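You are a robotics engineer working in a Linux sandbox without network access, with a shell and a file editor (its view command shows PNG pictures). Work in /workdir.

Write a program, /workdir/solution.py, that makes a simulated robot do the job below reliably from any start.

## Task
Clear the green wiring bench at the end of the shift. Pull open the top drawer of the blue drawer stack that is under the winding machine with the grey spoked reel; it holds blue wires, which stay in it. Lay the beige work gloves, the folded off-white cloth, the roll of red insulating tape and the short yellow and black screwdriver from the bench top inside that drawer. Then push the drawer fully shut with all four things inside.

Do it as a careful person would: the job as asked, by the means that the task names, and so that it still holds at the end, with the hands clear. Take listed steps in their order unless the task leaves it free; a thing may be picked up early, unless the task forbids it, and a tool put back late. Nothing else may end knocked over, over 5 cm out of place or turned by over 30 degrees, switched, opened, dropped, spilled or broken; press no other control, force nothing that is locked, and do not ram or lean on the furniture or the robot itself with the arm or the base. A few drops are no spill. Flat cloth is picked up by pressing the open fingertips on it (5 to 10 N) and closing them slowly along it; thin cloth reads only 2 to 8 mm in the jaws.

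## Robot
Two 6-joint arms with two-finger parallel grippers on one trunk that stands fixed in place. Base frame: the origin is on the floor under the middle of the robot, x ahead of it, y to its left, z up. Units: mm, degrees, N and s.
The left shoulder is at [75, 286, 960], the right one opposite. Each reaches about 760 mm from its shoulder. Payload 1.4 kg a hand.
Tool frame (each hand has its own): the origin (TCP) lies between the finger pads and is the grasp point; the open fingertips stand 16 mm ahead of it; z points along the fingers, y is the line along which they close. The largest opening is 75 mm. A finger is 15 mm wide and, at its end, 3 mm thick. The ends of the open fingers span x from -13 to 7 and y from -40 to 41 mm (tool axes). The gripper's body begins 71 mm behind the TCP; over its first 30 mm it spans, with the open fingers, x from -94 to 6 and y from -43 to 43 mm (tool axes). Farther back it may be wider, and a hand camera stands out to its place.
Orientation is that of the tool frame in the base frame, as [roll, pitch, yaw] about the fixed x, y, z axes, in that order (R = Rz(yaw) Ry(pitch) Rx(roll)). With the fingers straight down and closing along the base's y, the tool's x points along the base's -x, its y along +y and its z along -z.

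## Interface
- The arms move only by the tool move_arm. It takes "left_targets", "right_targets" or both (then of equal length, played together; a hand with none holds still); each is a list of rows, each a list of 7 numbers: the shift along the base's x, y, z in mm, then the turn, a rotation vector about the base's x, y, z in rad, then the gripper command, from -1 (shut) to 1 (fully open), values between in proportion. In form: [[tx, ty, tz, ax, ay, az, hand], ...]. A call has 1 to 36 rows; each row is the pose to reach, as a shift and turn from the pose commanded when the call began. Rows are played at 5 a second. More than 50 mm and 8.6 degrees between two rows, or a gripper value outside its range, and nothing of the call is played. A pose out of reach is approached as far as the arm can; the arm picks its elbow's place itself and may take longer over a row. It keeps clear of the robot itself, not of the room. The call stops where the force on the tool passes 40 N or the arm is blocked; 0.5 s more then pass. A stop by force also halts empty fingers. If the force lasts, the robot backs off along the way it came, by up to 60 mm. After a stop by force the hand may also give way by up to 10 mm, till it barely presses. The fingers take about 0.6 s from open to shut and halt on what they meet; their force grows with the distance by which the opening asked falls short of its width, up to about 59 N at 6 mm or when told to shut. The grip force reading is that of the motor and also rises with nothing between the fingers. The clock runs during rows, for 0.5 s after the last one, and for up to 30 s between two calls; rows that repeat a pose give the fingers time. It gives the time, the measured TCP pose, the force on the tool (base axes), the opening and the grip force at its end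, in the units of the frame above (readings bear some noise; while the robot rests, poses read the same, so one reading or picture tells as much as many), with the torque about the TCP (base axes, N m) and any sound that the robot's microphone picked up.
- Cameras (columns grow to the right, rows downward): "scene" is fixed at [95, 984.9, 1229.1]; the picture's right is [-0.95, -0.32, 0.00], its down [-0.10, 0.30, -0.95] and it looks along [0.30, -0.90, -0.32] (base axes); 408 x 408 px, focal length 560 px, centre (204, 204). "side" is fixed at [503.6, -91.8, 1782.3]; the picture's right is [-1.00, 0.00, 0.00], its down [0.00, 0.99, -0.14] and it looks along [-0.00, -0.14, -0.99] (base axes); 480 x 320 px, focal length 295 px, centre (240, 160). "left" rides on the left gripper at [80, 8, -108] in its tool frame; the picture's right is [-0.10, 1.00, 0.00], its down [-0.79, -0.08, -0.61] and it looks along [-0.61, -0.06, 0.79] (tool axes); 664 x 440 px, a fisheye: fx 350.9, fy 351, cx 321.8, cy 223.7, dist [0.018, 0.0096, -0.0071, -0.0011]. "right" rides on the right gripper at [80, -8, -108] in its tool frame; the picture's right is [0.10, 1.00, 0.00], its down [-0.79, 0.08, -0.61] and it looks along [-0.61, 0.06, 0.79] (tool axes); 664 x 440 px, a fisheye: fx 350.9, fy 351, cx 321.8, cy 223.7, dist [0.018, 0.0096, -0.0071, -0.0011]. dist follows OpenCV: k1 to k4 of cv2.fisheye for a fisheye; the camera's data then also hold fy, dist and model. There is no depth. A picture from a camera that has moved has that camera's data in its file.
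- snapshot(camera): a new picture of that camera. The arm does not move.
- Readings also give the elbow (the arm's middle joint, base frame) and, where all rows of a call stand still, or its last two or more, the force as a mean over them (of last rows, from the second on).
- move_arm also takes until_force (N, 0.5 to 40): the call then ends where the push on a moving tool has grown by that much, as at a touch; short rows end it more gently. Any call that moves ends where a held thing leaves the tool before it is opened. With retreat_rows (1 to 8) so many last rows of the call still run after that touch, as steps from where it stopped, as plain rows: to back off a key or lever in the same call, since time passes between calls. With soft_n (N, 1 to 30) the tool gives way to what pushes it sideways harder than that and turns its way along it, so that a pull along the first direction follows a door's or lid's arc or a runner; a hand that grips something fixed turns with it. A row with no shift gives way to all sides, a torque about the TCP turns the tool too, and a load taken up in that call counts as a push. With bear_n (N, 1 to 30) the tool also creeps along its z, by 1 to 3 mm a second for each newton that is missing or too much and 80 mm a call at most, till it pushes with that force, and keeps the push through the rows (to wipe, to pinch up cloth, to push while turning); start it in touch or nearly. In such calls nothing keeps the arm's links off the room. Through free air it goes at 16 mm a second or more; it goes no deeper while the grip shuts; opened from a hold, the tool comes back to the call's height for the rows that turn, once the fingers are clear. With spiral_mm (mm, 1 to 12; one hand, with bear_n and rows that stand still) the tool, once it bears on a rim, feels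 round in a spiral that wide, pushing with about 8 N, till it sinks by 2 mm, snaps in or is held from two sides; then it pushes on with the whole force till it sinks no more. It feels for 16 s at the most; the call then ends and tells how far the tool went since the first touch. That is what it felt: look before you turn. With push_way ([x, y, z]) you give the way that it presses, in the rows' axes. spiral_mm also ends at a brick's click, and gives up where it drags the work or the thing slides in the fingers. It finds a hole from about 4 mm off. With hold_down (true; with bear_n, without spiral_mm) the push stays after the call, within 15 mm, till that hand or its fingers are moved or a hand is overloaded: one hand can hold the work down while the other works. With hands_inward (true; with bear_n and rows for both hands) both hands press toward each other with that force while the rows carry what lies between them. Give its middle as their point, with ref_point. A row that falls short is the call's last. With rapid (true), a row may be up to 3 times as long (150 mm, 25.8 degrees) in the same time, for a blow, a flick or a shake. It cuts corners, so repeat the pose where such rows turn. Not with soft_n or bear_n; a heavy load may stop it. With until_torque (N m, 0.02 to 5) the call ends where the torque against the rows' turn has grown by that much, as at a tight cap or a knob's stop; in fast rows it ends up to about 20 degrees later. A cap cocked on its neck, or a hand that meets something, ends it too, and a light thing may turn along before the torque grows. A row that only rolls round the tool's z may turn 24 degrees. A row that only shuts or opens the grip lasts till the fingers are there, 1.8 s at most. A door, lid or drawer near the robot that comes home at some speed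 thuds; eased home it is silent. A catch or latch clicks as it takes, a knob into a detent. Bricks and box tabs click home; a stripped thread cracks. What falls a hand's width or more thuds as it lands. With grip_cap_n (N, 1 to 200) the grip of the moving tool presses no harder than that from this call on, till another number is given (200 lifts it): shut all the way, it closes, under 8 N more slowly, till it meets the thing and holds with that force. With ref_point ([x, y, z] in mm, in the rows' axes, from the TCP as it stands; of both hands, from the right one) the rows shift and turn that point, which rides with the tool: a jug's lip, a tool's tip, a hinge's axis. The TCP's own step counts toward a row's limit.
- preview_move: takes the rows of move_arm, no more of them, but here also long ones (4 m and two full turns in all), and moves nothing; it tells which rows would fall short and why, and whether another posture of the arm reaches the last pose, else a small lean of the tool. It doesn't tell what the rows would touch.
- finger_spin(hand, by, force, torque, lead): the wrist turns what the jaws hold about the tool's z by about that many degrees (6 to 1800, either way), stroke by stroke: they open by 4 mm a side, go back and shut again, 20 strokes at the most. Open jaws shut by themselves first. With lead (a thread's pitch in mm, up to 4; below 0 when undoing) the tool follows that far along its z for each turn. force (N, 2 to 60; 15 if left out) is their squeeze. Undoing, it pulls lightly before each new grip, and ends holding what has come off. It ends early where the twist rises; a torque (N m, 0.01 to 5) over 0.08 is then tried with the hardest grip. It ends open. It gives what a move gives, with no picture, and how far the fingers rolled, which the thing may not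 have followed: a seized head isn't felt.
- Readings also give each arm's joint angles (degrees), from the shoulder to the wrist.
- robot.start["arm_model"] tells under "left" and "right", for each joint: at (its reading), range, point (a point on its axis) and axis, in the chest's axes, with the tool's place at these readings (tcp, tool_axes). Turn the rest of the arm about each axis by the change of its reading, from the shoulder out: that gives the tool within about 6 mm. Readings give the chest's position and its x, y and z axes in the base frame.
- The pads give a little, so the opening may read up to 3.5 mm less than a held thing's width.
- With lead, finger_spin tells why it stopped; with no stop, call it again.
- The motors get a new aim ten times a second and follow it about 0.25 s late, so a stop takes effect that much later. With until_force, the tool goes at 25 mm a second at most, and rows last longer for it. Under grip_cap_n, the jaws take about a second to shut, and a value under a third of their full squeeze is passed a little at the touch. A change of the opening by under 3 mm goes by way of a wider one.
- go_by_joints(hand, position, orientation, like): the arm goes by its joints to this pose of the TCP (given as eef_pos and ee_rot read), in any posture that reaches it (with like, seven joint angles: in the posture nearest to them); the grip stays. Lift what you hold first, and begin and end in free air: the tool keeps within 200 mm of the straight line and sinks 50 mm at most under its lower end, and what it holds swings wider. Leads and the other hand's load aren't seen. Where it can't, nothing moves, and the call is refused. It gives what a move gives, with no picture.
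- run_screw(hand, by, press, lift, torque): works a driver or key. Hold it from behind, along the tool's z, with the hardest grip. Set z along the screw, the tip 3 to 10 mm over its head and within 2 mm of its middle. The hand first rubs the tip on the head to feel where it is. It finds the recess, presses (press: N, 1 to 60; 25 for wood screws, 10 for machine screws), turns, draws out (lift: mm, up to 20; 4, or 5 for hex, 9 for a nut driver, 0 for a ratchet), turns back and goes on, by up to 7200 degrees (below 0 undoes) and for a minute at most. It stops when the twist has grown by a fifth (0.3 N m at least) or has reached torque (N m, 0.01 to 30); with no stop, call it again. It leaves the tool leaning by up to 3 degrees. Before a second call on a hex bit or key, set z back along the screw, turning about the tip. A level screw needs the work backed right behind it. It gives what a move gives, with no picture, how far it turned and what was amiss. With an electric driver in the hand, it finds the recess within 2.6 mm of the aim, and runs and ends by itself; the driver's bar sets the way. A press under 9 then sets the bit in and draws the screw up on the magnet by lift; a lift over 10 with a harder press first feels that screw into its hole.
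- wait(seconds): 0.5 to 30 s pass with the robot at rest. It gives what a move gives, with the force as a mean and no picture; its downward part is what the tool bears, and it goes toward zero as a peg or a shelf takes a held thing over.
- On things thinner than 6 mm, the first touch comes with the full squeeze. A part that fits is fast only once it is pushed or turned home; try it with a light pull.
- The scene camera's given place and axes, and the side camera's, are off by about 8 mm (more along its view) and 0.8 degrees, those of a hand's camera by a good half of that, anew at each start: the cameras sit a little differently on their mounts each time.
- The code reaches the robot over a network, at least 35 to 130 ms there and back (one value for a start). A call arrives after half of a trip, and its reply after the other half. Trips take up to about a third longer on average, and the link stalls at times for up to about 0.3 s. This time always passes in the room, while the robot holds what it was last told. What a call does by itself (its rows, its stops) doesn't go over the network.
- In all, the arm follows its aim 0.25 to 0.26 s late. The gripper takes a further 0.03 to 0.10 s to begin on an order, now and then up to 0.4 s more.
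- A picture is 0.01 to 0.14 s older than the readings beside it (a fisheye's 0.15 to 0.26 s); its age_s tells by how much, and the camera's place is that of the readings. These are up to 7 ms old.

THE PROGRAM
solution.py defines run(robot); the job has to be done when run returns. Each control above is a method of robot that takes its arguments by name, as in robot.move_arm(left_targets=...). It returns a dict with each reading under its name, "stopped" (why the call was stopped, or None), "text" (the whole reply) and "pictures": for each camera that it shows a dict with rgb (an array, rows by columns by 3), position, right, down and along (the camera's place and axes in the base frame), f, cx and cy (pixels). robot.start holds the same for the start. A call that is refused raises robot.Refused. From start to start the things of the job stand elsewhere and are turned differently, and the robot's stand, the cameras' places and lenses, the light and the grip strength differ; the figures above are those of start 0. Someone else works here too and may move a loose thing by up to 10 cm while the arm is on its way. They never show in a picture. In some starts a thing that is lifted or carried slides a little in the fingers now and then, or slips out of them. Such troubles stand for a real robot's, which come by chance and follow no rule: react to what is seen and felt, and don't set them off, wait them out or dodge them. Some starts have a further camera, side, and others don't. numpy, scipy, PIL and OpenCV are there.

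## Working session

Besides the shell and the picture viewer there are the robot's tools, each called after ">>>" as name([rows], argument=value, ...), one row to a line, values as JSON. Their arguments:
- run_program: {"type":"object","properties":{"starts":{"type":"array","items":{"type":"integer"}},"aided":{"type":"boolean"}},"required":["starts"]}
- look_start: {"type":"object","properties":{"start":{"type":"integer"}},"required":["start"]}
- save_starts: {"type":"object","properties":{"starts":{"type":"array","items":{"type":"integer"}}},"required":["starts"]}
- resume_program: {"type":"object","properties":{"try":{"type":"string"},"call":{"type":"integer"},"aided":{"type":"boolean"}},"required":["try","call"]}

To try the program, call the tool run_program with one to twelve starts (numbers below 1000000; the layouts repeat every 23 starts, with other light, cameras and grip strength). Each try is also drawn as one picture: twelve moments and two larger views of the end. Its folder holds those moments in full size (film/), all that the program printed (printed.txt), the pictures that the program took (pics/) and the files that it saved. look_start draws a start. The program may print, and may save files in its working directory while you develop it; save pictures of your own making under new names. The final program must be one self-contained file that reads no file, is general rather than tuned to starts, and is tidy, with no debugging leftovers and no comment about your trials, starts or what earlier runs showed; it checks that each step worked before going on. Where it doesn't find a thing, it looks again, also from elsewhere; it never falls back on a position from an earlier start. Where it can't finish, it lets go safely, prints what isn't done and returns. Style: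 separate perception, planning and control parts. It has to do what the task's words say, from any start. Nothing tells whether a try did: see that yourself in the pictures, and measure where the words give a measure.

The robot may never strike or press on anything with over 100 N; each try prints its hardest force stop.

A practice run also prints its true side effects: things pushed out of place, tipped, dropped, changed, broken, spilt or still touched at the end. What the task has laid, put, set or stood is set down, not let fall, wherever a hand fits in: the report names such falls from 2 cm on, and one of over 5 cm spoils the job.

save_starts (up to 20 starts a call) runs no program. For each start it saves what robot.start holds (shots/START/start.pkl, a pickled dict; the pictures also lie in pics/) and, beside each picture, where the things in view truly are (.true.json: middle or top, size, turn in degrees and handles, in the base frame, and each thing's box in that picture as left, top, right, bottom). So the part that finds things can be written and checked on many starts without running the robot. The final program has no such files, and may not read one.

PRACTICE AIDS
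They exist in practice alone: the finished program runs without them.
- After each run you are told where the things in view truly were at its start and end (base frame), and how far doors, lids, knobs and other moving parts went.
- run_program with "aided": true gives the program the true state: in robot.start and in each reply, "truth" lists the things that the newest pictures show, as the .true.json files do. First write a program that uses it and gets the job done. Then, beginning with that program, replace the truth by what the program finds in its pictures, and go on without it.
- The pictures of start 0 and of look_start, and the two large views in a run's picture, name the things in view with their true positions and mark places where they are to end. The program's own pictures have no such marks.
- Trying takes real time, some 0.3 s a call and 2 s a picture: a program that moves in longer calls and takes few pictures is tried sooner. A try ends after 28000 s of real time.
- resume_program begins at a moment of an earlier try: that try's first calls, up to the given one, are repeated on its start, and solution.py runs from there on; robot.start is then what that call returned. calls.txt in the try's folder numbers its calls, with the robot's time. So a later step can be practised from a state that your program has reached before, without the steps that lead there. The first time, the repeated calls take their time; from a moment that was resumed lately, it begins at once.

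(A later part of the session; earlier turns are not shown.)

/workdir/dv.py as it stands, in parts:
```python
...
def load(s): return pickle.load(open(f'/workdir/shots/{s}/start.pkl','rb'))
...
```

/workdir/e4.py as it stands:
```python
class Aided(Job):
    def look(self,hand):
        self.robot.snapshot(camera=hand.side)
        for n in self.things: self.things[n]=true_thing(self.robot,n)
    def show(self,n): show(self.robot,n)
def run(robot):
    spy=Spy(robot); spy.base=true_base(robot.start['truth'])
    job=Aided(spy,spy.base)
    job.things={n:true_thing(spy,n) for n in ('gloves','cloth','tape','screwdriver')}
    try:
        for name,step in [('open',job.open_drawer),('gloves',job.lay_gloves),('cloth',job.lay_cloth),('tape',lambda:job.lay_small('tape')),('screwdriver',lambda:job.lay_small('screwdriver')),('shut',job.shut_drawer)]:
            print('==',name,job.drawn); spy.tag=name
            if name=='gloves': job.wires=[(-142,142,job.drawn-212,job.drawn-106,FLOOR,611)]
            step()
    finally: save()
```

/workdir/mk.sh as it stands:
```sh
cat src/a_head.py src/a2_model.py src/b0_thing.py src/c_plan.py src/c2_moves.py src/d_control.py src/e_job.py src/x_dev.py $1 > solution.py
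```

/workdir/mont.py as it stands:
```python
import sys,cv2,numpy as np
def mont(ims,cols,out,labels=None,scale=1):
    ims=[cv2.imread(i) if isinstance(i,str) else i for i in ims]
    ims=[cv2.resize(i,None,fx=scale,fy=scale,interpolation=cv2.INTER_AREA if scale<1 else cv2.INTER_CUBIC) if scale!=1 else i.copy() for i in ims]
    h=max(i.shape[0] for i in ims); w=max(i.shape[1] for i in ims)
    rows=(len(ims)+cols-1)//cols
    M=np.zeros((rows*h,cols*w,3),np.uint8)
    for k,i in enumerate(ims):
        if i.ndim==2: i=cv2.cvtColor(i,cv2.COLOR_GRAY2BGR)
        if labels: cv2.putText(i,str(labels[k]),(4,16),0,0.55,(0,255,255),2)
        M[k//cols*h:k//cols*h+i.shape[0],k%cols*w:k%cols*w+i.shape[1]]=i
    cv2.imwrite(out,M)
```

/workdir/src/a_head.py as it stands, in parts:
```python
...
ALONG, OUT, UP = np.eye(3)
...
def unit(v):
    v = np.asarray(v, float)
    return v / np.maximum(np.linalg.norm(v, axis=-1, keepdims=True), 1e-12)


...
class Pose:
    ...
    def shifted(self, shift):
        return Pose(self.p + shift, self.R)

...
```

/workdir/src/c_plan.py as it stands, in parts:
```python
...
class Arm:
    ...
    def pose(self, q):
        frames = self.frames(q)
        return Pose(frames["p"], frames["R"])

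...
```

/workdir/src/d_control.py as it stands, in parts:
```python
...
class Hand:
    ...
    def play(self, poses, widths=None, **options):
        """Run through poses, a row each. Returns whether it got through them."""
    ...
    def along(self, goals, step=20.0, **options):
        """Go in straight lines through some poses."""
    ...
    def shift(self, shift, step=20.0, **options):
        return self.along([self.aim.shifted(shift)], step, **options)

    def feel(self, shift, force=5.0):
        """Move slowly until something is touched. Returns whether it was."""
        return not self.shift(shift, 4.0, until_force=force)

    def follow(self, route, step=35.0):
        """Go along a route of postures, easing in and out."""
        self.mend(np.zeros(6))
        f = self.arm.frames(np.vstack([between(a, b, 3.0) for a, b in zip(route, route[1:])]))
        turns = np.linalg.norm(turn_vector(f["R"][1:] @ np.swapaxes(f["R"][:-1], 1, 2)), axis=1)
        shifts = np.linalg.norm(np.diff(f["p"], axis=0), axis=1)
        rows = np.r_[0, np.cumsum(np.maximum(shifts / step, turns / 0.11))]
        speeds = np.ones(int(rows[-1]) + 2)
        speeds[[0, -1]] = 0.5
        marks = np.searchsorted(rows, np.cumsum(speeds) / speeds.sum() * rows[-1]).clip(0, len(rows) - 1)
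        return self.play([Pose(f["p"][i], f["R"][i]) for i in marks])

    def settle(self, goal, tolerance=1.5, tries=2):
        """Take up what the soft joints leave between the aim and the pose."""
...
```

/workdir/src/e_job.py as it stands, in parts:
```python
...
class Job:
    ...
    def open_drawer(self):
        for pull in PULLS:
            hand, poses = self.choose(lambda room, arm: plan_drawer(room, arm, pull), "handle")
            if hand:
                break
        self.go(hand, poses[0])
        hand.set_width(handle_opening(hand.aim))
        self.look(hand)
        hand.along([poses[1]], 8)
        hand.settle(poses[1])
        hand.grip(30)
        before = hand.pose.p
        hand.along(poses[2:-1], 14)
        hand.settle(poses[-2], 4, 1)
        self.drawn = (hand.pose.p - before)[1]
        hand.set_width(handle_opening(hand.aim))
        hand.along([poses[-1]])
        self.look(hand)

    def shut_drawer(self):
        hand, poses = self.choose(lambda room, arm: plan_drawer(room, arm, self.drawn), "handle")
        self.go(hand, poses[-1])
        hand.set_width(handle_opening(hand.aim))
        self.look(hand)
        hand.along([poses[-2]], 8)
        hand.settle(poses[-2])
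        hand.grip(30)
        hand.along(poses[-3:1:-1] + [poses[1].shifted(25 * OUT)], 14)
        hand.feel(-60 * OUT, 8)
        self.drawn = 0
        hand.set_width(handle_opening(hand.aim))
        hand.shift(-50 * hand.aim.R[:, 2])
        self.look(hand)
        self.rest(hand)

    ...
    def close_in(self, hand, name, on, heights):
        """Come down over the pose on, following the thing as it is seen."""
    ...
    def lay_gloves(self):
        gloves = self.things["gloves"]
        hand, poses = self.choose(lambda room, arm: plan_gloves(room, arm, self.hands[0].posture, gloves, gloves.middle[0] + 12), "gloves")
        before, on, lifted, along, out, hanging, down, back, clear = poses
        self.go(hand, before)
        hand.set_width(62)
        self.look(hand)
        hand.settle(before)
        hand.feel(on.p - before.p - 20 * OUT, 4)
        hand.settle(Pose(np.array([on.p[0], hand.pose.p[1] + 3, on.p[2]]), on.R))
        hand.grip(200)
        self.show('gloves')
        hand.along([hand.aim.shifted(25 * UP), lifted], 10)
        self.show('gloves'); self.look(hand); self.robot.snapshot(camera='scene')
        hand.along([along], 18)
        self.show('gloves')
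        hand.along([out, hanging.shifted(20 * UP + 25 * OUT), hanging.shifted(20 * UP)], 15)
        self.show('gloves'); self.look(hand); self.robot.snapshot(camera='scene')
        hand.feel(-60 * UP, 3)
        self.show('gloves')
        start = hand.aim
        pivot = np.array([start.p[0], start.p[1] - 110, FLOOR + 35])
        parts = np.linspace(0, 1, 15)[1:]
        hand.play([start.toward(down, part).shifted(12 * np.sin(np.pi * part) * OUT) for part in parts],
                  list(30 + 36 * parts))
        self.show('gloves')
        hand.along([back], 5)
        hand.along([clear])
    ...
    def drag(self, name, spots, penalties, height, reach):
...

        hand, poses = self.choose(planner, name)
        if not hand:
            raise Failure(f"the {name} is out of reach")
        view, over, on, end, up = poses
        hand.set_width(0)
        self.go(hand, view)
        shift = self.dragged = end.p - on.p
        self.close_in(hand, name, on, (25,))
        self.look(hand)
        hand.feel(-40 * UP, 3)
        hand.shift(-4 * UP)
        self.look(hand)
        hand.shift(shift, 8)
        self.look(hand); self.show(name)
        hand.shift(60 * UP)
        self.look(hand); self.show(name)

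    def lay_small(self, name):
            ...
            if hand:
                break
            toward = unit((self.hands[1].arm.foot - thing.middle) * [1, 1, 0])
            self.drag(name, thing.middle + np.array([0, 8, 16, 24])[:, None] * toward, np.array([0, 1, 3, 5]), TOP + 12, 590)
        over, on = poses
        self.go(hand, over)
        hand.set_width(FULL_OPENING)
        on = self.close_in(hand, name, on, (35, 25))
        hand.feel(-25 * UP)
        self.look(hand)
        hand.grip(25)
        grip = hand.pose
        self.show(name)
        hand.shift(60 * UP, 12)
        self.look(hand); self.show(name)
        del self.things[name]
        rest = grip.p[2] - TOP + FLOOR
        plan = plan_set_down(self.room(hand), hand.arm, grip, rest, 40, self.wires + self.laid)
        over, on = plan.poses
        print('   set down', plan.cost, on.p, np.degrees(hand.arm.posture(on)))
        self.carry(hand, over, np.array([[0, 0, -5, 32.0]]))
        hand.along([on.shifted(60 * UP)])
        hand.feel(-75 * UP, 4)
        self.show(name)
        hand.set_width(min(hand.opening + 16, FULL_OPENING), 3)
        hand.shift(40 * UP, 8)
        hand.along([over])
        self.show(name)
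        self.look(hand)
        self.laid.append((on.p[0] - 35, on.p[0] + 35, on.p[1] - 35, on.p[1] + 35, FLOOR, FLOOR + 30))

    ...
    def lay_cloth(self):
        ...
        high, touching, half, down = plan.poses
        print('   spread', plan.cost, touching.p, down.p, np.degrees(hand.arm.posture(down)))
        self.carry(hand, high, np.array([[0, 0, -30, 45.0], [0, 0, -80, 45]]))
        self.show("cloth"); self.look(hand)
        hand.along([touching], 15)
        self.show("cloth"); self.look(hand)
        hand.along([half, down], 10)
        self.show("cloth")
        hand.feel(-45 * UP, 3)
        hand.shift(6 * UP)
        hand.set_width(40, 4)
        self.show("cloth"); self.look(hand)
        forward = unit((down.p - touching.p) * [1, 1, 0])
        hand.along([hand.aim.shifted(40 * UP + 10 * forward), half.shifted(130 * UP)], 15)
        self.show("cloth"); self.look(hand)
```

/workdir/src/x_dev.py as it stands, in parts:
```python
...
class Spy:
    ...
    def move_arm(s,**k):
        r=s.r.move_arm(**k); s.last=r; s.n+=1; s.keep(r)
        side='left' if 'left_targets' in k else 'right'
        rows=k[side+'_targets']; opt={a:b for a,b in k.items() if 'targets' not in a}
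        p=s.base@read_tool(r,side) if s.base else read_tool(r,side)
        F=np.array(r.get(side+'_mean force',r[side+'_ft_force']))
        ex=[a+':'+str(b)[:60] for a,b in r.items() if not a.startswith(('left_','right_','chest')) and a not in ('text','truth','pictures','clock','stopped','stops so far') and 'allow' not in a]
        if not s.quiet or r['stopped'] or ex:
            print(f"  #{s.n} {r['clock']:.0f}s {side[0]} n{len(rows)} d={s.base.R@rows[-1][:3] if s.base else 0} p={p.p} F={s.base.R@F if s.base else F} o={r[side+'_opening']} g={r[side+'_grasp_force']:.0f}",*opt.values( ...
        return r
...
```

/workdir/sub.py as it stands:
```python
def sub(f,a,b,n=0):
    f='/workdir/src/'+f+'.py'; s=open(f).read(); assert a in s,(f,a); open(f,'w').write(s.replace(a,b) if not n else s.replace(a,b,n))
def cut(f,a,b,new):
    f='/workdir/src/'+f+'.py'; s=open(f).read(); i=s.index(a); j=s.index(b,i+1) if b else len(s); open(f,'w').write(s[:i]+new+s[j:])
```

>>> run_program(starts=[0], aided=true)

```text
start 0: the program crashed; ended at 151 s after 97 calls; force stops 0; side effects: none; picture: runs/010_start0/film.png
truly, at the start (base frame, mm): blue wire drawer middle [768.0, -145.0, 641.0], slid to 0.0 (shut 0.0, open 400.0); work gloves middle [486.0, -228.0, 813.0], turned 45.0 degrees; wiping cloth middle [530.0, -503.0, 803.0], its own corners [[530.0, -595.0, 801.0], [535.0, -592.0, 803.0], [531.0, -589.0, 804.0], [526.0, -590.0, 806.0]], 27% lying open; insulating tape middle [696.0, -55.0, 809.0], turned 153.0 degrees; stubby screwdriver middle [305.0, -414.0, 816.0], turned 176.0 degrees; terminal crimper power switch middle [316.0, -599.0, 1030.0], turned to 0.0 degrees (shut 0.0, open 90.0)
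truly, at the end (base frame, mm): blue wire drawer middle [502.0, 120.0, 641.0], slid to 375.6 (shut 0.0, open 400.0); work gloves middle [486.0, -228.0, 813.0], turned 45.0 degrees; blue wire drawer top [533.0, 89.0, 605.0], turned -135.0 degrees; wiping cloth middle [514.0, 13.0, 609.0], its own corners [[430.0, -25.0, 606.0], [432.0, -30.0, 607.0], [437.0, -28.0, 610.0], [435.0, -17.0, 611.0]], 27% lying open; insulating tape middle [695.0, -56.0, 809.0], turned 153.0 degrees; stubby screwdriver middle [305.0, -414.0, 816.0], turned 176.0 degrees; lead coiler zero button middle [758.0, -207.0, 870.0], slid to -0.0 (shut 0.0, open 4.0); lead coiler crank middle [915.0, -137.0, 1023.0], turned to 0.0 degrees (shut 0.0, open 360.0); motor wire middle [439.0, 73.0, 608.0], turned -137.0 degrees; motor wire middle [417.0, 93.0, 608.0], turned -138.0 degrees; motor wire middle [395.0, 115.0, 608.0], turned -135.0 degrees; motor wire middle [552.0, 183.0, 608.0], turned -133.0 degrees; motor wire middle [375.0, 136.0, 608.0], turned -134.0 degrees; motor wire middle [532.0, 208.0, 608.0], turned -136.0 degrees
truly, parts that move: blue wire drawer slides from 0 (shut) to 400 (open) mm: 0 at the start, 0 to 375.6 on the way, 375.6 at the end; terminal crimper power switch turns from 0 (shut) to 90 (open) degrees: 0 at the start, 0 to 0 on the way, 0 at the end; terminal crimper crimp button slides from 0 (shut) to 4 (open) mm: -0 at the start, -0 to -0 on the way, -0 at the end; terminal crimper ram slides from 0 (shut) to 22 (open) mm: -0 at the start, -0 to -0 on the way, -0 at the end; lead coiler zero button slides from 0 (shut) to 4 (open) mm: -0 at the start, -0 to -0 on the way, -0 at the end; gland drawer slides from 0 (shut) to 400 (open) mm: 0 at the start, 0 to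 0 on the way, 0 at the end; bearing heater power switch turns from 0 (shut) to 90 (open) degrees: 0 at the start, 0 to 0 on the way, 0 at the end; bearing heater start button slides from 0 (shut) to 4 (open) mm: -0 at the start, -0 to -0 on the way, -0 at the end
 d=[  0.   0. -40.] p=[  0.8 -99.8 847.5] F=[-7.3  3.5 -1. ] o=0.0 g=45 3 row 2 (right hand): the force on the tool changed by as much as was a stopped in row 2 (right hand):the force on the tool changed by as much as was asked; the c
  #79 135s r n1 d=[ 0.  0. -4.] p=[  1.  -99.3 848.5] F=[-4.2  1.7  0.5] o=0.0 g=45 
  #81 138s r n13 d=[-100.   20.    0.] p=[-98.6 -77.7 838.9] F=[ 7.  -2.9 -1.5] o=0.0 g=45 
      tape [ 12.7 -99.  809. ] 153.0 0 [800.0, 819.0]
  #83 140s r n4 d=[ 0.  0. 60.] p=[-99.3 -77.6 895.8] F=[ 2.3 -0.8 -3.2] o=0.0 g=45 
      tape [ 12.7 -99.  809. ] 153.0 0 [800.0, 819.0]
   plan right 3.29 [ 23.1  24.1  31.8  42.5   5.1 -96.1]
  #85 141s r n4 d=[ 73.3 -14.9   7.9] p=[-25.2 -93.8 920.6] F=[-15.    4.7  -1.3] o=0.0 g=45 
  #87 143s r n4 d=[ 28.1  -7.  -54.5] p=[  -0.6 -100.3  862.4] F=[-13.7   5.8   0. ] o=0.0 g=45 
  #88 143s r n1 d=[  2.6   0.8 -13.1] p=[   7.6 -101.4  858.7] F=[-5.5  2.5  2.2] o=0.0 g=45 
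  #89 144s r n1 d=[-5.6  2.  -9.4] p=[  2.3 -99.9 848.4] F=[ 5.6 -2.9  0. ] o=0.0 g=46 
  #91 145s r n11 d=[  0.   0. -40.] p=[ -1.8 -98.7 841.4] F=[-6.5  2.5 -0.9] o=0.0 g=45 3 row 2 (right hand): the force on the tool changed by as much as was a stopped in row 2 (right hand):the force on the tool changed by as much as was asked; the c
  #92 146s r n1 d=[ 0.  0. -4.] p=[ -1.9 -98.1 842.1] F=[-5.4  1.6  0.4] o=0.0 g=46 
  #94 149s r n13 d=[-100.   20.    0.] p=[-100.9  -77.   836.5] F=[ 6.2 -2.1 -2.2] o=0.0 g=45 
      tape [ 12.  -99.7 809. ] 153.0 0 [800.0, 819.0]
  #96 150s r n4 d=[ 0.  0. 60.] p=[-101.5  -77.1  892.6] F=[-1.8  1.9 -2.9] o=0.0 g=45 
      tape [ 12.  -99.7 809. ] 153.0 0 [800.0, 819.0]
Traceback (most recent call last):
  File "solution.py", line 975, in run
    step()
    ~~~~^^
  File "solution.py", line 972, in <lambda>
    for name,step in [('open',job.open_drawer),('gloves',job.lay_gloves),('cloth',job.lay_cloth),('tape',lambda:job.lay_small('tape')),('screwdriver',lambda:job.lay_small('screwdriver')),('shut',job.shut_drawer)]:
                                                                                                                ~~~~~~~~~~~~~^^^^^^^^
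  File "solution.py", line 838, in lay_small
    over, on = poses
    ^^^^^^^^
TypeError: cannot unpack non-iterable NoneType object
```

```bash
cd /workdir; sed -i 's/(r\[.stopped.\] or ..)\[11:80\],\*ex)/(r["stopped"] or "").replace("(left hand): ","").replace("(right hand): ","").replace("the force on the tool ","F ")[11:48],*ex)/; s/and .allow. not in a\]/and "allow" not in a and "stopped" not in a]/' src/x_dev.py; cut -c1-150 runs/010_start0/printed.txt | head -95
```

```text
== open 0.0
   plan left 0.4 [-14.6   5.4  52.3 -19.6 -27.6 -76.6]
  #1 4s r n15 d=[-362.2 -124.6    4.5] p=[-720.   -15.9  994.9] F=[-2.4 -3.1  2.8] o=75.0 g=0 
  #2 8s l n16 d=[ 240.9 -239.4 -268.2] p=[ 36.7  47.6 728.4] F=[-1.1  1.7  4.5] o=75.0 g=0 
  #3 9s l n2 d=[0. 0. 0.] p=[ 36.7  47.4 728.7] F=[ 0.2 -0.   1.9] o=56.0 g=0 
  #5 11s l n7 d=[ -0.  -50.2 -22.4] p=[ 36.8   0.2 705.9] F=[-3.3  5.7  4.2] o=56.0 g=0 
  #6 12s l n1 d=[-1.8 -0.2 -6.9] p=[ 35.3   0.4 698.2] F=[-4.   6.1  4.4] o=56.0 g=0 
  #7 15s l n5 d=[0. 0. 0.] p=[ 35.4   0.6 694.5] F=[-0.9  2.8  2.5] o=11.8 g=25 30 
  #8 21s l n28 d=[  0. 380.   0.] p=[ 35.3 373.4 696.7] F=[-0.  -6.6  0.9] o=11.6 g=29 
  #9 22s l n1 d=[-0.3  6.6  2.3] p=[ 34.2 380.4 697.1] F=[ 1.1 -4.6 -3.9] o=11.6 g=29 
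  #10 24s l n2 d=[0. 0. 0.] p=[ 34.9 380.  697.1] F=[ 0.8 -0.7 -0.6] o=56.0 g=0 
  #11 25s l n3 d=[-0.  36.5 16.3] p=[ 29.7 423.1 707.4] F=[-1.2 -2.2 -2.9] o=56.0 g=0 
== gloves 379.7870521752947
   plan left 1.94 [-43.5  26.6  87.9 -50.2 -11.5 -89.7]
  #13 33s l n27 d=[-267.3 -381.6  114.1] p=[-234.9   38.9  831.6] F=[ 0.8 -3.4  1.4] o=56.0 g=0 
  #14 34s l n2 d=[0. 0. 0.] p=[-234.2   39.6  828.9] F=[0.1 0.2 2.1] o=62.0 g=0 
  #16 35s l n1 d=[-3.4  1.9 -7.4] p=[-235.6   41.3  822.4] F=[ 0.3 -1.8 -1.3] o=62.0 g=0 
  #17 36s l n1 d=[-2.   0.2 -0.9] p=[-238.1   41.4  822.1] F=[0.1 0.4 0.9] o=62.0 g=0 
  #18 37s l n17 d=[ -7.8 -63.5  -8.5] p=[-238.2   41.   820.3] F=[ 1.2 -0.8 -1.6] o=62.0 g=0 4 row 2 (left hand): the force on the tool changed by as 
  #19 38s l n1 d=[-7.2  3.  -7.3] p=[-244.6   41.9  821.8] F=[-0.  -1.   2.9] o=62.0 g=0 
  #20 38s l n1 d=[-0.8  2.1 -8.8] p=[-245.1   45.4  810.1] F=[0.4 0.7 1.7] o=62.0 g=0 
  #21 40s l n5 d=[0. 0. 0.] p=[-245.4   45.7  808.6] F=[0.2 1.1 2.8] o=0.0 g=42 200 
      gloves [-257.4  -73.5  813. ] 45.0 0 [800.0, 826.0]
  #22 44s l n14 d=[ -0.  -54.  110.3] p=[-245.6   -4.9  905.4] F=[ 0.1  1.6 -2.4] o=0.0 g=42 
      gloves [-257.4  -73.5  813. ] 45.0 0 [800.0, 826.0]
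  #25 48s l n17 d=[297.4  -0.    0. ] p=[ 50.3  -7.  921.7] F=[-4.7  7.4  2.1] o=0.0 g=41 
      gloves [-257.4  -73.5  813. ] 45.0 0 [800.0, 826.0]
  #26 52s l n20 d=[  -0.    60.  -153.3] p=[ 52.3  52.2 769. ] F=[-8.5 11.   2.5] o=0.0 g=42 
      gloves [-257.4  -73.5  813. ] 45.0 0 [800.0, 826.0]
  #29 54s l n16 d=[  0.   0. -60.] p=[ 52.4  53.4 764.2] F=[ 1.8 -3.1 -1.2] o=0.0 g=42 3 row 2 (left hand): the force on the tool changed by as much a
      gloves [-257.4  -73.5  813. ] 45.0 0 [800.0, 826.0]
  #30 57s l n14 d=[  -0.4   26.6 -111.2] p=[ 49.5  78.3 661.1] F=[-2.8  3.5  2.9] o=66.0 g=0 
      gloves [-257.4  -73.5  813. ] 45.0 0 [800.0, 826.0]
  #31 59s l n6 d=[ 1.7 26.3  7.5] p=[ 49.1 108.  654.8] F=[ 3.  -4.9 -2.9] o=66.0 g=0 
  #32 61s l n8 d=[  8.7  31.7 147.7] p=[ 60.  135.2 805.3] F=[ 4.7 -5.4 -1. ] o=66.0 g=0 
      gloves [-257.4  -73.5  813. ] 45.0 0 [800.0, 826.0]
== cloth 379.7870521752947
   plan right 1.18 [-23.5  50.8  74.7  52.5  18.8 -65.3]
  #34 66s l n22 d=[-52.1 577.2 188.2] p=[ 12.3 714.5 999.4] F=[2.7 1.4 0.4] o=66.0 g=0 
  #35 76s r n34 d=[ 292.6 -227.   -94.5] p=[-427.6 -241.5  903.6] F=[-0.8  2.4 -0.4] o=75.0 g=0 
  #37 77s r n4 d=[  0.   0. -60.] p=[-426.5 -244.2  845.7] F=[0.  0.  2.3] o=75.0 g=0 
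  #38 78s r n1 d=[-1.   1.3 -5.3] p=[-427.7 -242.4  838.2] F=[-0.2  0.9  1.7] o=75.0 g=0 
  #39 78s r n1 d=[ 0.2 -0.5  2.2] p=[-427.9 -240.9  838.1] F=[-2.7  4.8  0.2] o=75.0 g=0 
  #41 81s r n11 d=[  0.   0. -40.] p=[-427.5 -244.1  816.1] F=[ 0.6 -3.9  0.5] o=75.0 g=0 5 row 10 (right hand): the force on the tool changed by as m
  #42 82s r n4 d=[  0.   0. -15.] p=[-427.1 -244.1  815.8] F=[ 1.  -6.4  6.2] o=75.0 g=0 
  #43 90s r n12 d=[0. 0. 0.] p=[-422.8 -250.4  814.3] F=[-0.9  1.2  5. ] o=3.0 g=59 200 
     cloth [-417.2 -295.6  804. ] 824.0 0.24 [[-462, -231, 812], [-486, -356, 801], [-356, -361, 801], [-360, -233, 800]]
  #44 94s r n16 d=[ -0.  50. 160.] p=[-426.7 -194.9  957.9] F=[ 0.6 -4.9  1.3] o=2.8 g=59 
     cloth [-425.  -201.5  900. ] 966.0 0.1 [[-479, -165, 830], [-491, -197, 862], [-375, -248, 851], [-364, -182, 925]]
   spread 1.9143087955955582 [-139.8   46.2  746. ] [-50.2  98.  656. ] [ 40.7   6.4  29.   49.4 -24.4  51.8]
  #46 99s r n18 d=[336.7 269.9 -72.9] p=[-91.1  78.3 892.2] F=[-11.5   1.5  -2.8] o=2.8 g=59 
  #47 100s r n1 d=[ 1.1 -3.3 -7.2] p=[-90.2  75.9 888.2] F=[1. 0. 3.] o=2.8 g=59 
     cloth [-82.7  72.8 826. ] 890.0 0.09 [[-83, 137, 756], [-118, 118, 839], [-93, 6, 779], [-30, 42, 861]]
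  #49 103s r n11 d=[ -49.8  -28.8 -139. ] p=[-137.6   46.8  747.4] F=[0.6 0.2 2.5] o=2.8 g=59 
     cloth [-130.1   42.4  687. ] 751.0 0.09 [[-132, 105, 616], [-165, 88, 699], [-141, -26, 641], [-81, 5, 717]]
  #51 107s r n15 d=[ 89.6  51.7 -90. ] p=[-47.5  98.  657.9] F=[-7.6  0.3  2.4] o=2.8 g=60 
     cloth [-71.4  74.2 619. ] 660.0 0.22 [[-39, 136, 645], [-153, 106, 607], [-98, -9, 606], [6, 52, 629]]
  #52 108s r n12 d=[  0.   0. -45.] p=[-50.1  97.9 655.3] F=[-4.  -0.1  1.1] o=2.8 g=59 3 row 2 (right hand): the force on the tool changed by as much
  #53 108s r n1 d=[0. 0. 6.] p=[-53.   97.9 656.2] F=[ 7.8 -0.8 -4.3] o=2.8 g=59 
  #54 110s r n4 d=[0. 0. 0.] p=[-55.5  97.7 655.8] F=[ 5.9 -0.7 -3. ] o=39.8 g=0 
     cloth [-67.2  77.1 609. ] 623.0 0.27 [[-32, 158, 606], [-156, 105, 607], [-98, -9, 606], [18, 47, 606]]
  #56 113s r n13 d=[-29.9 -17.2 168.7] p=[-78.1  81.7 826.5] F=[13.9 -0.  -1. ] o=39.8 g=0 
     cloth [-67.2  77.1 609. ] 623.0 0.27 [[-32, 158, 606], [-156, 105, 607], [-98, -9, 606], [18, 47, 606]]
== tape 379.7870521752947
   plan right 3.34 [ 23.1  23.7  31.1  42.9   5.1 -96.1]
  #58 114s r n2 d=[0. 0. 0.] p=[-78.4  81.2 825.8] F=[ 5.6 -0.2 -0.8] o=0.0 g=45 
  #59 120s r n23 d=[  53.1 -174.4   77.9] p=[-30.4 -91.2 895.7] F=[ 2.7 -0.1 -0.8] o=0.0 g=45 
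  #61 121s r n4 d=[ 28.1  -7.  -54.5] p=[ -3.1 -99.3 857.6] F=[-12.5   5.9   0.3] o=0.0 g=45 
  #62 122s r n1 d=[ 5.8 -0.9 -8.3] p=[   5.3 -102.6  855. ] F=[-0.6  0.7  2.4] o=0.0 g=45 
  #63 122s r n1 d=[-2.6  2.5 -5.7] p=[   4.6 -100.5  848.9] F=[ 2.3 -1.3  1.1] o=0.0 g=45 
  #65 123s r n11 d=[  0.   0. -40.] p=[   2.5 -100.4  846.7] F=[-2.   0.6  0.7] o=0.0 g=45 3 row 2 (right hand): the force on the tool changed by as m
  #66 124s r n1 d=[ 0.  0. -4.] p=[   3.3 -100.1  847.3] F=[1.3 0.1 0.4] o=0.0 g=45 
  #68 127s r n13 d=[-100.   20.    0.] p=[-96.7 -77.5 836.8] F=[ 4.5 -2.  -0.7] o=0.0 g=45 
      tape [ 12.7 -99.  809. ] 153.0 0 [800.0, 819.0]
  #70 129s r n4 d=[ 0.  0. 60.] p=[-97.4 -77.9 894.1] F=[ 0.6 -0.1 -3.6] o=0.0 g=45 
      tape [ 12.7 -99.  809. ] 153.0 0 [800.0, 819.0]
   plan right 3.29 [ 23.1  24.1  31.8  42.5   5.1 -96.1]
  #72 130s r n4 d=[ 71.3 -14.6   9.6] p=[-25.7 -93.7 919. ] F=[-13.9   4.9  -2. ] o=0.0 g=46 
  #74 132s r n4 d=[ 28.1  -7.  -54.5] p=[   0.7 -100.1  861.8] F=[-15.    5.1   0.4] o=0.0 g=46 
  #75 132s r n1 d=[  1.3   0.7 -12.5] p=[   4.9 -100.5  855.2] F=[ 1.3 -1.6  1.3] o=0.0 g=46 
  #76 133s r n1 d=[-2.9  1.  -5.9] p=[   4.1 -100.6  851.1] F=[-4.9  1.8  0.5] o=0.0 g=45 
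  #78 134s r n11 d=[  0.   0. -40.] p=[  0.8 -99.8 847.5] F=[-7.3  3.5 -1. ] o=0.0 g=45 3 row 2 (right hand): the force on the tool changed by as much
  #79 135s r n1 d=[ 0.  0. -4.] p=[  1.  -99.3 848.5] F=[-4.2  1.7  0.5] o=0.0 g=45 
  #81 138s r n13 d=[-100.   20.    0.] p=[-98.6 -77.7 838.9] F=[ 7.  -2.9 -1.5] o=0.0 g=45 
      tape [ 12.7 -99.  809. ] 153.0 0 [800.0, 819.0]
  #83 140s r n4 d=[ 0.  0. 60.] p=[-99.3 -77.6 895.8] F=[ 2.3 -0.8 -3.2] o=0.0 g=45 
      tape [ 12.7 -99.  809. ] 153.0 0 [800.0, 819.0]
   plan right 3.29 [ 23.1  24.1  31.8  42.5   5.1 -96.1]
  #85 141s r n4 d=[ 73.3 -14.9   7.9] p=[-25.2 -93.8 920.6] F=[-15.    4.7  -1.3] o=0.0 g=45 
  #87 143s r n4 d=[ 28.1  -7.  -54.5] p=[  -0.6 -100.3  862.4] F=[-13.7   5.8   0. ] o=0.0 g=45 
  #88 143s r n1 d=[  2.6   0.8 -13.1] p=[   7.6 -101.4  858.7] F=[-5.5  2.5  2.2] o=0.0 g=45 
  #89 144s r n1 d=[-5.6  2.  -9.4] p=[  2.3 -99.9 848.4] F=[ 5.6 -2.9  0. ] o=0.0 g=46 
  #91 145s r n11 d=[  0.   0. -40.] p=[ -1.8 -98.7 841.4] F=[-6.5  2.5 -0.9] o=0.0 g=45 3 row 2 (right hand): the force on the tool changed by as much
  #92 146s r n1 d=[ 0.  0. -4.] p=[ -1.9 -98.1 842.1] F=[-5.4  1.6  0.4] o=0.0 g=46 
  #94 149s r n13 d=[-100.   20.    0.] p=[-100.9  -77.   836.5] F=[ 6.2 -2.1 -2.2] o=0.0 g=45 
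```

```bash
cd /workdir; python - <<'E'
from sub import *
cut('d_control','    def feel(','    def follow(','''    def press(self, way, free, most, step=7.0):
        """Go along way until the tool is held back. Returns whether it was.

        Friction swamps light forces, so a touch is told from how far the tool trails
        its aim: the first stretch is free of touch and shows how far it does in free air.
        """
        self.shift(free * way, 8.0)
        trails = [(self.aim.p - self.pose.p) @ way]
        for _ in range(int(np.ceil((most - free) / step))):
            self.play([self.aim.shifted(step * way)])
            trails.append((self.aim.p - self.pose.p) @ way)
            if trails[-1] > min(trails[-3:]) + 5.5:
                print('    trails', np.array(trails), self.pose.p)
                return True
        print('    no touch', np.array(trails), self.pose.p)
        return False

''')
sub('e_job','''        hand.along(poses[-3:1:-1] + [poses[1].shifted(25 * OUT)], 14)
        hand.feel(-60 * OUT, 8)''','''        hand.along(poses[-3:1:-1] + [poses[1].shifted(40 * OUT)], 14)
        hand.press(-OUT, 20, 80)''')
sub('e_job','''        hand.feel(on.p - before.p - 20 * OUT, 4)
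''','''        hand.press(unit(on.p - before.p), 28, 70)
''')
sub('e_job','''        hand.feel(-60 * UP, 3)
''','''        hand.shift(-25 * UP, 6)
''')
sub('e_job','''        self.close_in(hand, name, on, (25,))
        self.look(hand)
        hand.feel(-40 * UP, 3)
        hand.shift(-4 * UP)
''','''        self.close_in(hand, name, on, (32,))
        self.look(hand)
        hand.press(-UP, 20, 65)
''')
sub('e_job','''        hand.feel(-25 * UP)
''','''        hand.along([on], 6)
        hand.settle(on)
''')
sub('e_job','''        hand.along([on.shifted(60 * UP)])
        hand.feel(-75 * UP, 4)
''','''        hand.press(-UP, over.p[2] - on.p[2] - 45, over.p[2] - on.p[2] + 30)
''')
sub('e_job','''(20,))
        self.look(hand)
        hand.feel(-40 * UP, 5)
        hand.shift(-15 * UP, 5)
''','''(35,))
        self.look(hand)
        hand.press(-UP, 22, 70)
        hand.shift(-6 * UP, 5)
''')
sub('e_job','''        hand.feel(-45 * UP, 3)
        hand.shift(6 * UP)
''','')
sub('x_dev',"if not s.quiet or r['stopped'] or ex:","if (not s.quiet and len(rows)>1) or r['stopped'] or ex:")
E
sh mk.sh e4.py; cat > pr.sh <<'E'
d=$(ls -d runs/$1* | tail -1); cut -c1-${3:-135} $d/printed.txt | sed -n "${2:-1,\$}p"
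E
```

```text
(no output)
```

>>> run_program(starts=[0], aided=true)

```text
start 0: the program ran to its end; ended at 241 s after 147 calls; force stops 0; side effects: none; picture: runs/011_start0/film.png
truly, at the start (base frame, mm): blue wire drawer middle [768.0, -145.0, 641.0], slid to 0.0 (shut 0.0, open 400.0); work gloves middle [486.0, -228.0, 813.0], turned 45.0 degrees; wiping cloth middle [530.0, -503.0, 803.0], its own corners [[530.0, -595.0, 801.0], [535.0, -592.0, 803.0], [531.0, -589.0, 804.0], [526.0, -590.0, 806.0]], 27% lying open; insulating tape middle [696.0, -55.0, 809.0], turned 153.0 degrees; stubby screwdriver middle [305.0, -414.0, 816.0], turned 176.0 degrees; terminal crimper power switch middle [316.0, -599.0, 1030.0], turned to 0.0 degrees (shut 0.0, open 90.0)
truly, at the end (base frame, mm): blue wire drawer middle [768.0, -145.0, 641.0], slid to 0.0 (shut 0.0, open 400.0); work gloves middle [889.0, -191.0, 618.0], turned 42.0 degrees; wiping cloth middle [774.0, -267.0, 625.0], its own corners [[698.0, -301.0, 606.0], [699.0, -302.0, 608.0], [706.0, -300.0, 610.0], [701.0, -287.0, 611.0]], 22% lying open; insulating tape middle [704.0, -221.0, 614.0], turned 79.0 degrees; stubby screwdriver middle [717.0, -266.0, 629.0], turned 145.0 degrees; terminal crimper power switch middle [316.0, -599.0, 1030.0], turned to 0.0 degrees (shut 0.0, open 90.0); terminal crimper ram middle [345.0, -670.0, 925.0], slid to -0.0 (shut 0.0, open 22.0); motor wire middle [-24.0, -752.0, 807.0], turned -135.0 degrees; motor wire middle [-1.0, -773.0, 807.0], turned -132.0 degrees; motor wire middle [19.0, -793.0, 807.0], turned -137.0 degrees; wire tray middle [7.0, -785.0, 807.0], turned -135.0 degrees; motor wire middle [40.0, -817.0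, 807.0], turned -138.0 degrees; fume extractor power switch middle [153.0, -946.0, 858.0], turned to 0.0 degrees (shut 0.0, open 90.0)
truly, parts that move: blue wire drawer slides from 0 (shut) to 400 (open) mm: 0 at the start, 0 to 375.1 on the way, 0 at the end; terminal crimper power switch turns from 0 (shut) to 90 (open) degrees: 0 at the start, 0 to 0 on the way, 0 at the end; terminal crimper crimp button slides from 0 (shut) to 4 (open) mm: -0 at the start, -0 to -0 on the way, -0 at the end; terminal crimper ram slides from 0 (shut) to 22 (open) mm: -0 at the start, -0 to -0 on the way, -0 at the end; lead coiler zero button slides from 0 (shut) to 4 (open) mm: -0 at the start, -0 to -0 on the way, -0 at the end; gland drawer slides from 0 (shut) to 400 (open) mm: 0 at the start, 0 to 0 on the way, 0 at the end; bearing heater power switch turns from 0 (shut) to 90 (open) degrees: 0 at the start, 0 to 0 on the way, 0 at the end; bearing heater start button slides from 0 (shut) to 4 (open) mm: -0 at the start, -0 to -0 on the way, -0 at the end
#104 170s r n16 d=[-399.2 -228.9   51.3] p=[-501.8  -90.2  918.2] F=[ 2.4 -2.1  1.1] o=75.0 g=0 
  #106 171s r n3 d=[  0.   0. -55.] p=[-501.6  -90.9  868.1] F=[ 0.7 -0.4  3.5] o=75.0 g=0 
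  #111 175s r n5 d=[  0.   0. -25.] p=[-505.4  -91.1  820.7] F=[ 0.8 -0.   1.6] o=75.0 g=0 
  #113 179s r n5 d=[0. 0. 0.] p=[-505.7  -90.2  819.3] F=[0.1 0.2 1.9] o=35.2 g=23 25 
      screwdriver [-518.3  -77.1  816. ] 172.0 0 [800.0, 833.0]
  #114 180s r n6 d=[ 0.  0. 60.] p=[-507.3  -86.2  871.2] F=[-0.1  0.3 -3.7] o=35.2 g=23 
      screwdriver [-520.4  -72.1  868. ] 172.0 1 [851.0, 886.0]
   set down 7.205584375640013 [-120.    80.   624.3] [32.3  8.3 38.9 54.8 -9.  64. ]
  #116 184s r n16 d=[387.3 166.2  -1.2] p=[-120.6   76.8  876.6] F=[-2.3  0.9 -1. ] o=35.2 g=23 
  #118 191s r n26 d=[   0.     0.  -200.7] p=[-122.3   80.7  669.9] F=[-11.8   2.5   2.7] o=35.2 g=23 
    trails [ 0.6  0.7  1.5  1.6  1.9  1.4  6.7 10. ] [-119.9   81.1  630.3]
      screwdriver [-122.3  103.9  629. ] 141.0 9 [605.0, 653.0]
  #126 198s r n3 d=[0. 0. 0.] p=[-121.5   81.5  627.5] F=[-8.1  1.6  4.6] o=50.8 g=0 
  #127 199s r n6 d=[ 0.  0. 40.] p=[-121.3   80.8  652. ] F=[ 7.5 -1.1 -4.1] o=51.0 g=0 
  #128 202s r n11 d=[  0.    0.  209.7] p=[-121.8   79.4  859.2] F=[ 7.6 -1.1 -0.1] o=51.0 g=0 
      screwdriver [-120.2  110.3  629. ] 145.0 13 [603.0, 656.0]
== shut 379.71634149717613
   plan left 0.39 [-14.6   5.4  52.3 -19.6 -27.6 -76.6]
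  #130 211s r n26 d=[-598.8  -95.3  134.3] p=[-716.3  -15.1 1005.6] F=[-0.6  1.5  2.4] o=51.0 g=0 
  #131 214s l n16 d=[  22.1 -297.3 -286.3] p=[ 35.8 417.3 714.9] F=[ 1.3 -0.4 -1.3] o=65.6 g=0 
  #132 216s l n2 d=[0. 0. 0.] p=[ 33.4 417.3 714.8] F=[-0.2  0.6  2.2] o=55.6 g=0 
  #134 217s l n6 d=[  0.  -36.5 -16.3] p=[ 31.3 380.6 701.5] F=[-0.4  1.5  2.8] o=55.6 g=0 
  #136 221s l n5 d=[0. 0. 0.] p=[ 35.2 379.  697.3] F=[-0.3  0.8  1.7] o=11.6 g=29 30 
  #137 227s l n25 d=[   0.  -339.7    0. ] p=[ 35.8  45.4 694.3] F=[-2.9 10.3  6.2] o=11.6 g=30 
  #138 228s l n3 d=[  0. -20.   0.] p=[ 35.8  25.3 694.5] F=[-3.  10.1  5.6] o=11.6 g=29 
  #142 231s l n1 d=[ 0. -7.  0.] p=[ 36.2   1.  694.6] F=[-5.2 16.5  8. ] o=11.6 g=30  heard:thud
    trails [ 5.3  6.   6.1  6.7  9.  15.1] [ 36.1   0.1 694.4]
  #144 233s l n2 d=[0. 0. 0.] p=[ 31.  -11.9 696.9] F=[-4.6 10.7  5.4] o=56.0 g=0 
  #145 234s l n3 d=[-0.  45.7 20.3] p=[ 33.   31.3 708.5] F=[ 3.3 -5.  -5.1] o=56.0 g=0 
  #147 241s l n29 d=[-25.2 681.1 285. ] p=[  13.1  710.9 1001.4] F=[2.7 1.4 0.8] o=56.0 g=0
```

```bash
cd /workdir; sh pr.sh 011 | grep -v "^  #" | head -70
```

```text
== open 0.0
   plan left 0.4 [-14.6   5.4  52.3 -19.6 -27.6 -76.6]
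== gloves 379.71634149717613
   plan left 1.94 [-43.5  26.6  87.9 -50.2 -11.5 -89.7]
    trails [ 3.3  2.4  2.7  2.3  2.8  7.5 13.9] [-245.2  -13.3  811.8]
      gloves [-257.4  -72.1  814. ] 45.0 1 [799.0, 828.0]
      gloves [-256.   -65.1  854. ] 47.0 52 [797.0, 912.0]
      gloves [ 33.2 -43.1 864. ] 47.0 67 [802.0, 926.0]
      gloves [ 43.1  34.6 692. ] 47.0 66 [605.0, 780.0]
      gloves [ 46.7  39.6 681. ] 47.0 66 [603.0, 758.0]
      gloves [ 47.4  41.7 632. ] 42.0 7 [596.0, 669.0]
      gloves [ 46.7  43.8 618. ] 42.0 0 [605.0, 631.0]
== cloth 379.71634149717613
   plan right 1.18 [-23.5  50.8  74.7  52.5  18.8 -65.3]
    trails [ 0.2 -0.6  0.1  3.7 10.6] [-426.8 -243.5  816. ]
     cloth [-417.9 -297.7  804. ] 821.0 0.24 [[-460, -231, 814], [-491, -351, 801], [-362, -368, 801], [-352, -239, 801]]
     cloth [-420.  -200.8  893. ] 955.0 0.07 [[-488, -187, 825], [-488, -201, 852], [-363, -232, 843], [-368, -165, 937]]
   spread 1.9017716078908846 [-139.8   46.2  746. ] [-50.2  98.  656. ] [ 40.7   6.4  29.   49.4 -24.4  51.8]
     cloth [-85.6  65.8 825. ] 886.0 0.07 [[-105, 122, 873], [-125, 117, 778], [-86, -3, 780], [-29, 39, 867]]
     cloth [-132.2   37.5  687. ] 748.0 0.07 [[-152, 98, 614], [-169, 88, 649], [-135, -32, 643], [-76, 11, 729]]
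     cloth [-80.6  67.9 631. ] 658.0 0.22 [[-62, 140, 647], [-160, 102, 606], [-111, -18, 615], [-1, 38, 639]]
     cloth [-80.6  67.9 628. ] 649.0 0.24 [[-49, 146, 627], [-161, 101, 606], [-110, -18, 614], [-1, 35, 632]]
     cloth [-82.7  68.6 628. ] 648.0 0.24 [[-53, 148, 628], [-163, 100, 606], [-110, -18, 613], [-2, 36, 632]]
== tape 379.71634149717613
   plan right 6.92 [19.7 16.5 29.8 17.  -7.6 79.4]
    trails [ 2.5 -0.2 -0.9  3.2  9.7] [  58.3 -116.2  815.3]
      tape [ -82.7 -108.2  809. ] 109.0 0 [800.0, 819.0]
      tape [ -86.3 -106.1  809. ] 110.0 0 [800.0, 819.0]
   plan right 1.24 [16.8 33.2 47.5 40.7 -1.   1.5]
      tape [ -86.3 -106.1  810. ] 110.0 0 [800.0, 819.0]
      tape [ -91.9 -103.2  847. ] 110.0 2 [836.0, 858.0]
   set down 4.023270266942504 [-105.   140.   620.3] [ 47.3  10.9  48.7  43.5 -33.7  74.5]
    trails [1.1 0.8 6.3 8.4] [-100.4  141.8  652.7]
      tape [-99.  135.8 639. ] 63.0 4 [627.0, 651.0]
      tape [-100.4  140.   628. ] 67.0 29 [601.0, 655.0]
== screwdriver 379.71634149717613
   plan right 0.33 [-22.6  75.5 112.3  43.8   3.5 -20.1]
      screwdriver [-518.3  -77.1  816. ] 172.0 0 [800.0, 833.0]
      screwdriver [-520.4  -72.1  868. ] 172.0 1 [851.0, 886.0]
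   set down 7.205584375640013 [-120.    80.   624.3] [32.3  8.3 38.9 54.8 -9.  64. ]
    trails [ 0.6  0.7  1.5  1.6  1.9  1.4  6.7 10. ] [-119.9   81.1  630.3]
      screwdriver [-122.3  103.9  629. ] 141.0 9 [605.0, 653.0]
      screwdriver [-120.2  110.3  629. ] 145.0 13 [603.0, 656.0]
== shut 379.71634149717613
   plan left 0.39 [-14.6   5.4  52.3 -19.6 -27.6 -76.6]
    trails [ 5.3  6.   6.1  6.7  9.  15.1] [ 36.1   0.1 694.4]
```

View /workdir/runs/011_start0/film.png

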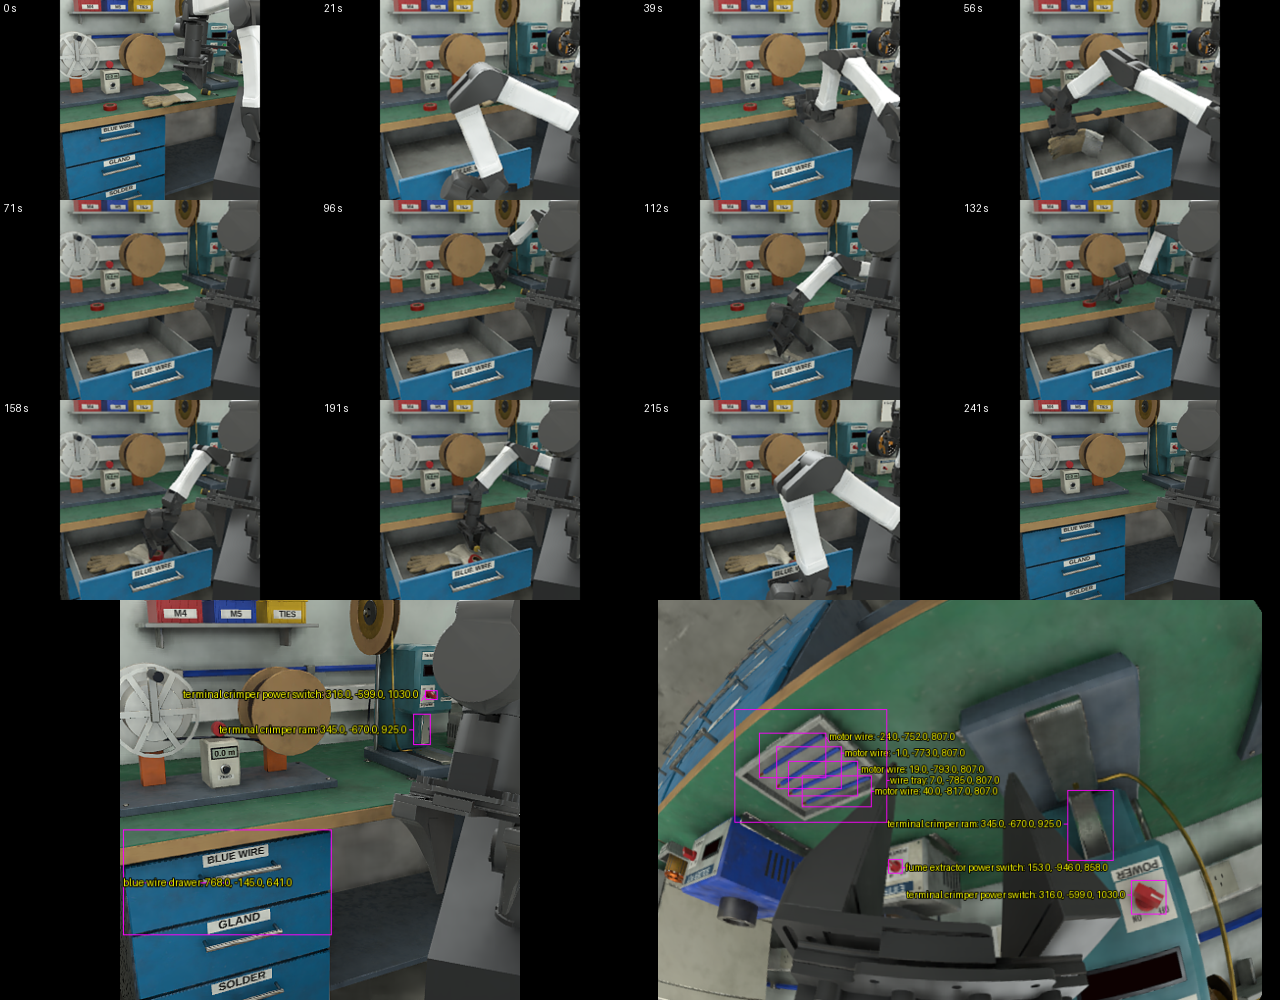

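```bash
cd /workdir; python - <<'E'
import pickle,cv2,numpy as np
from mont import mont
R=pickle.load(open('runs/011_start0/rec.pkl','rb'))
R=[r for r in R if r['cam'] in('left','right')]
print(len(R))
R=[R[i] for i in (0,1,2,5,6,7,8,12,13,14,17,18,19,20,22,23,24,27,28,29) if i<len(R)]
mont([r['pic']['rgb'][...,::-1].copy() for r in R],5,'v/a.png',[f"{r['n']} {r['tag']}" for r in R],0.58)
E
```

```text
30
```

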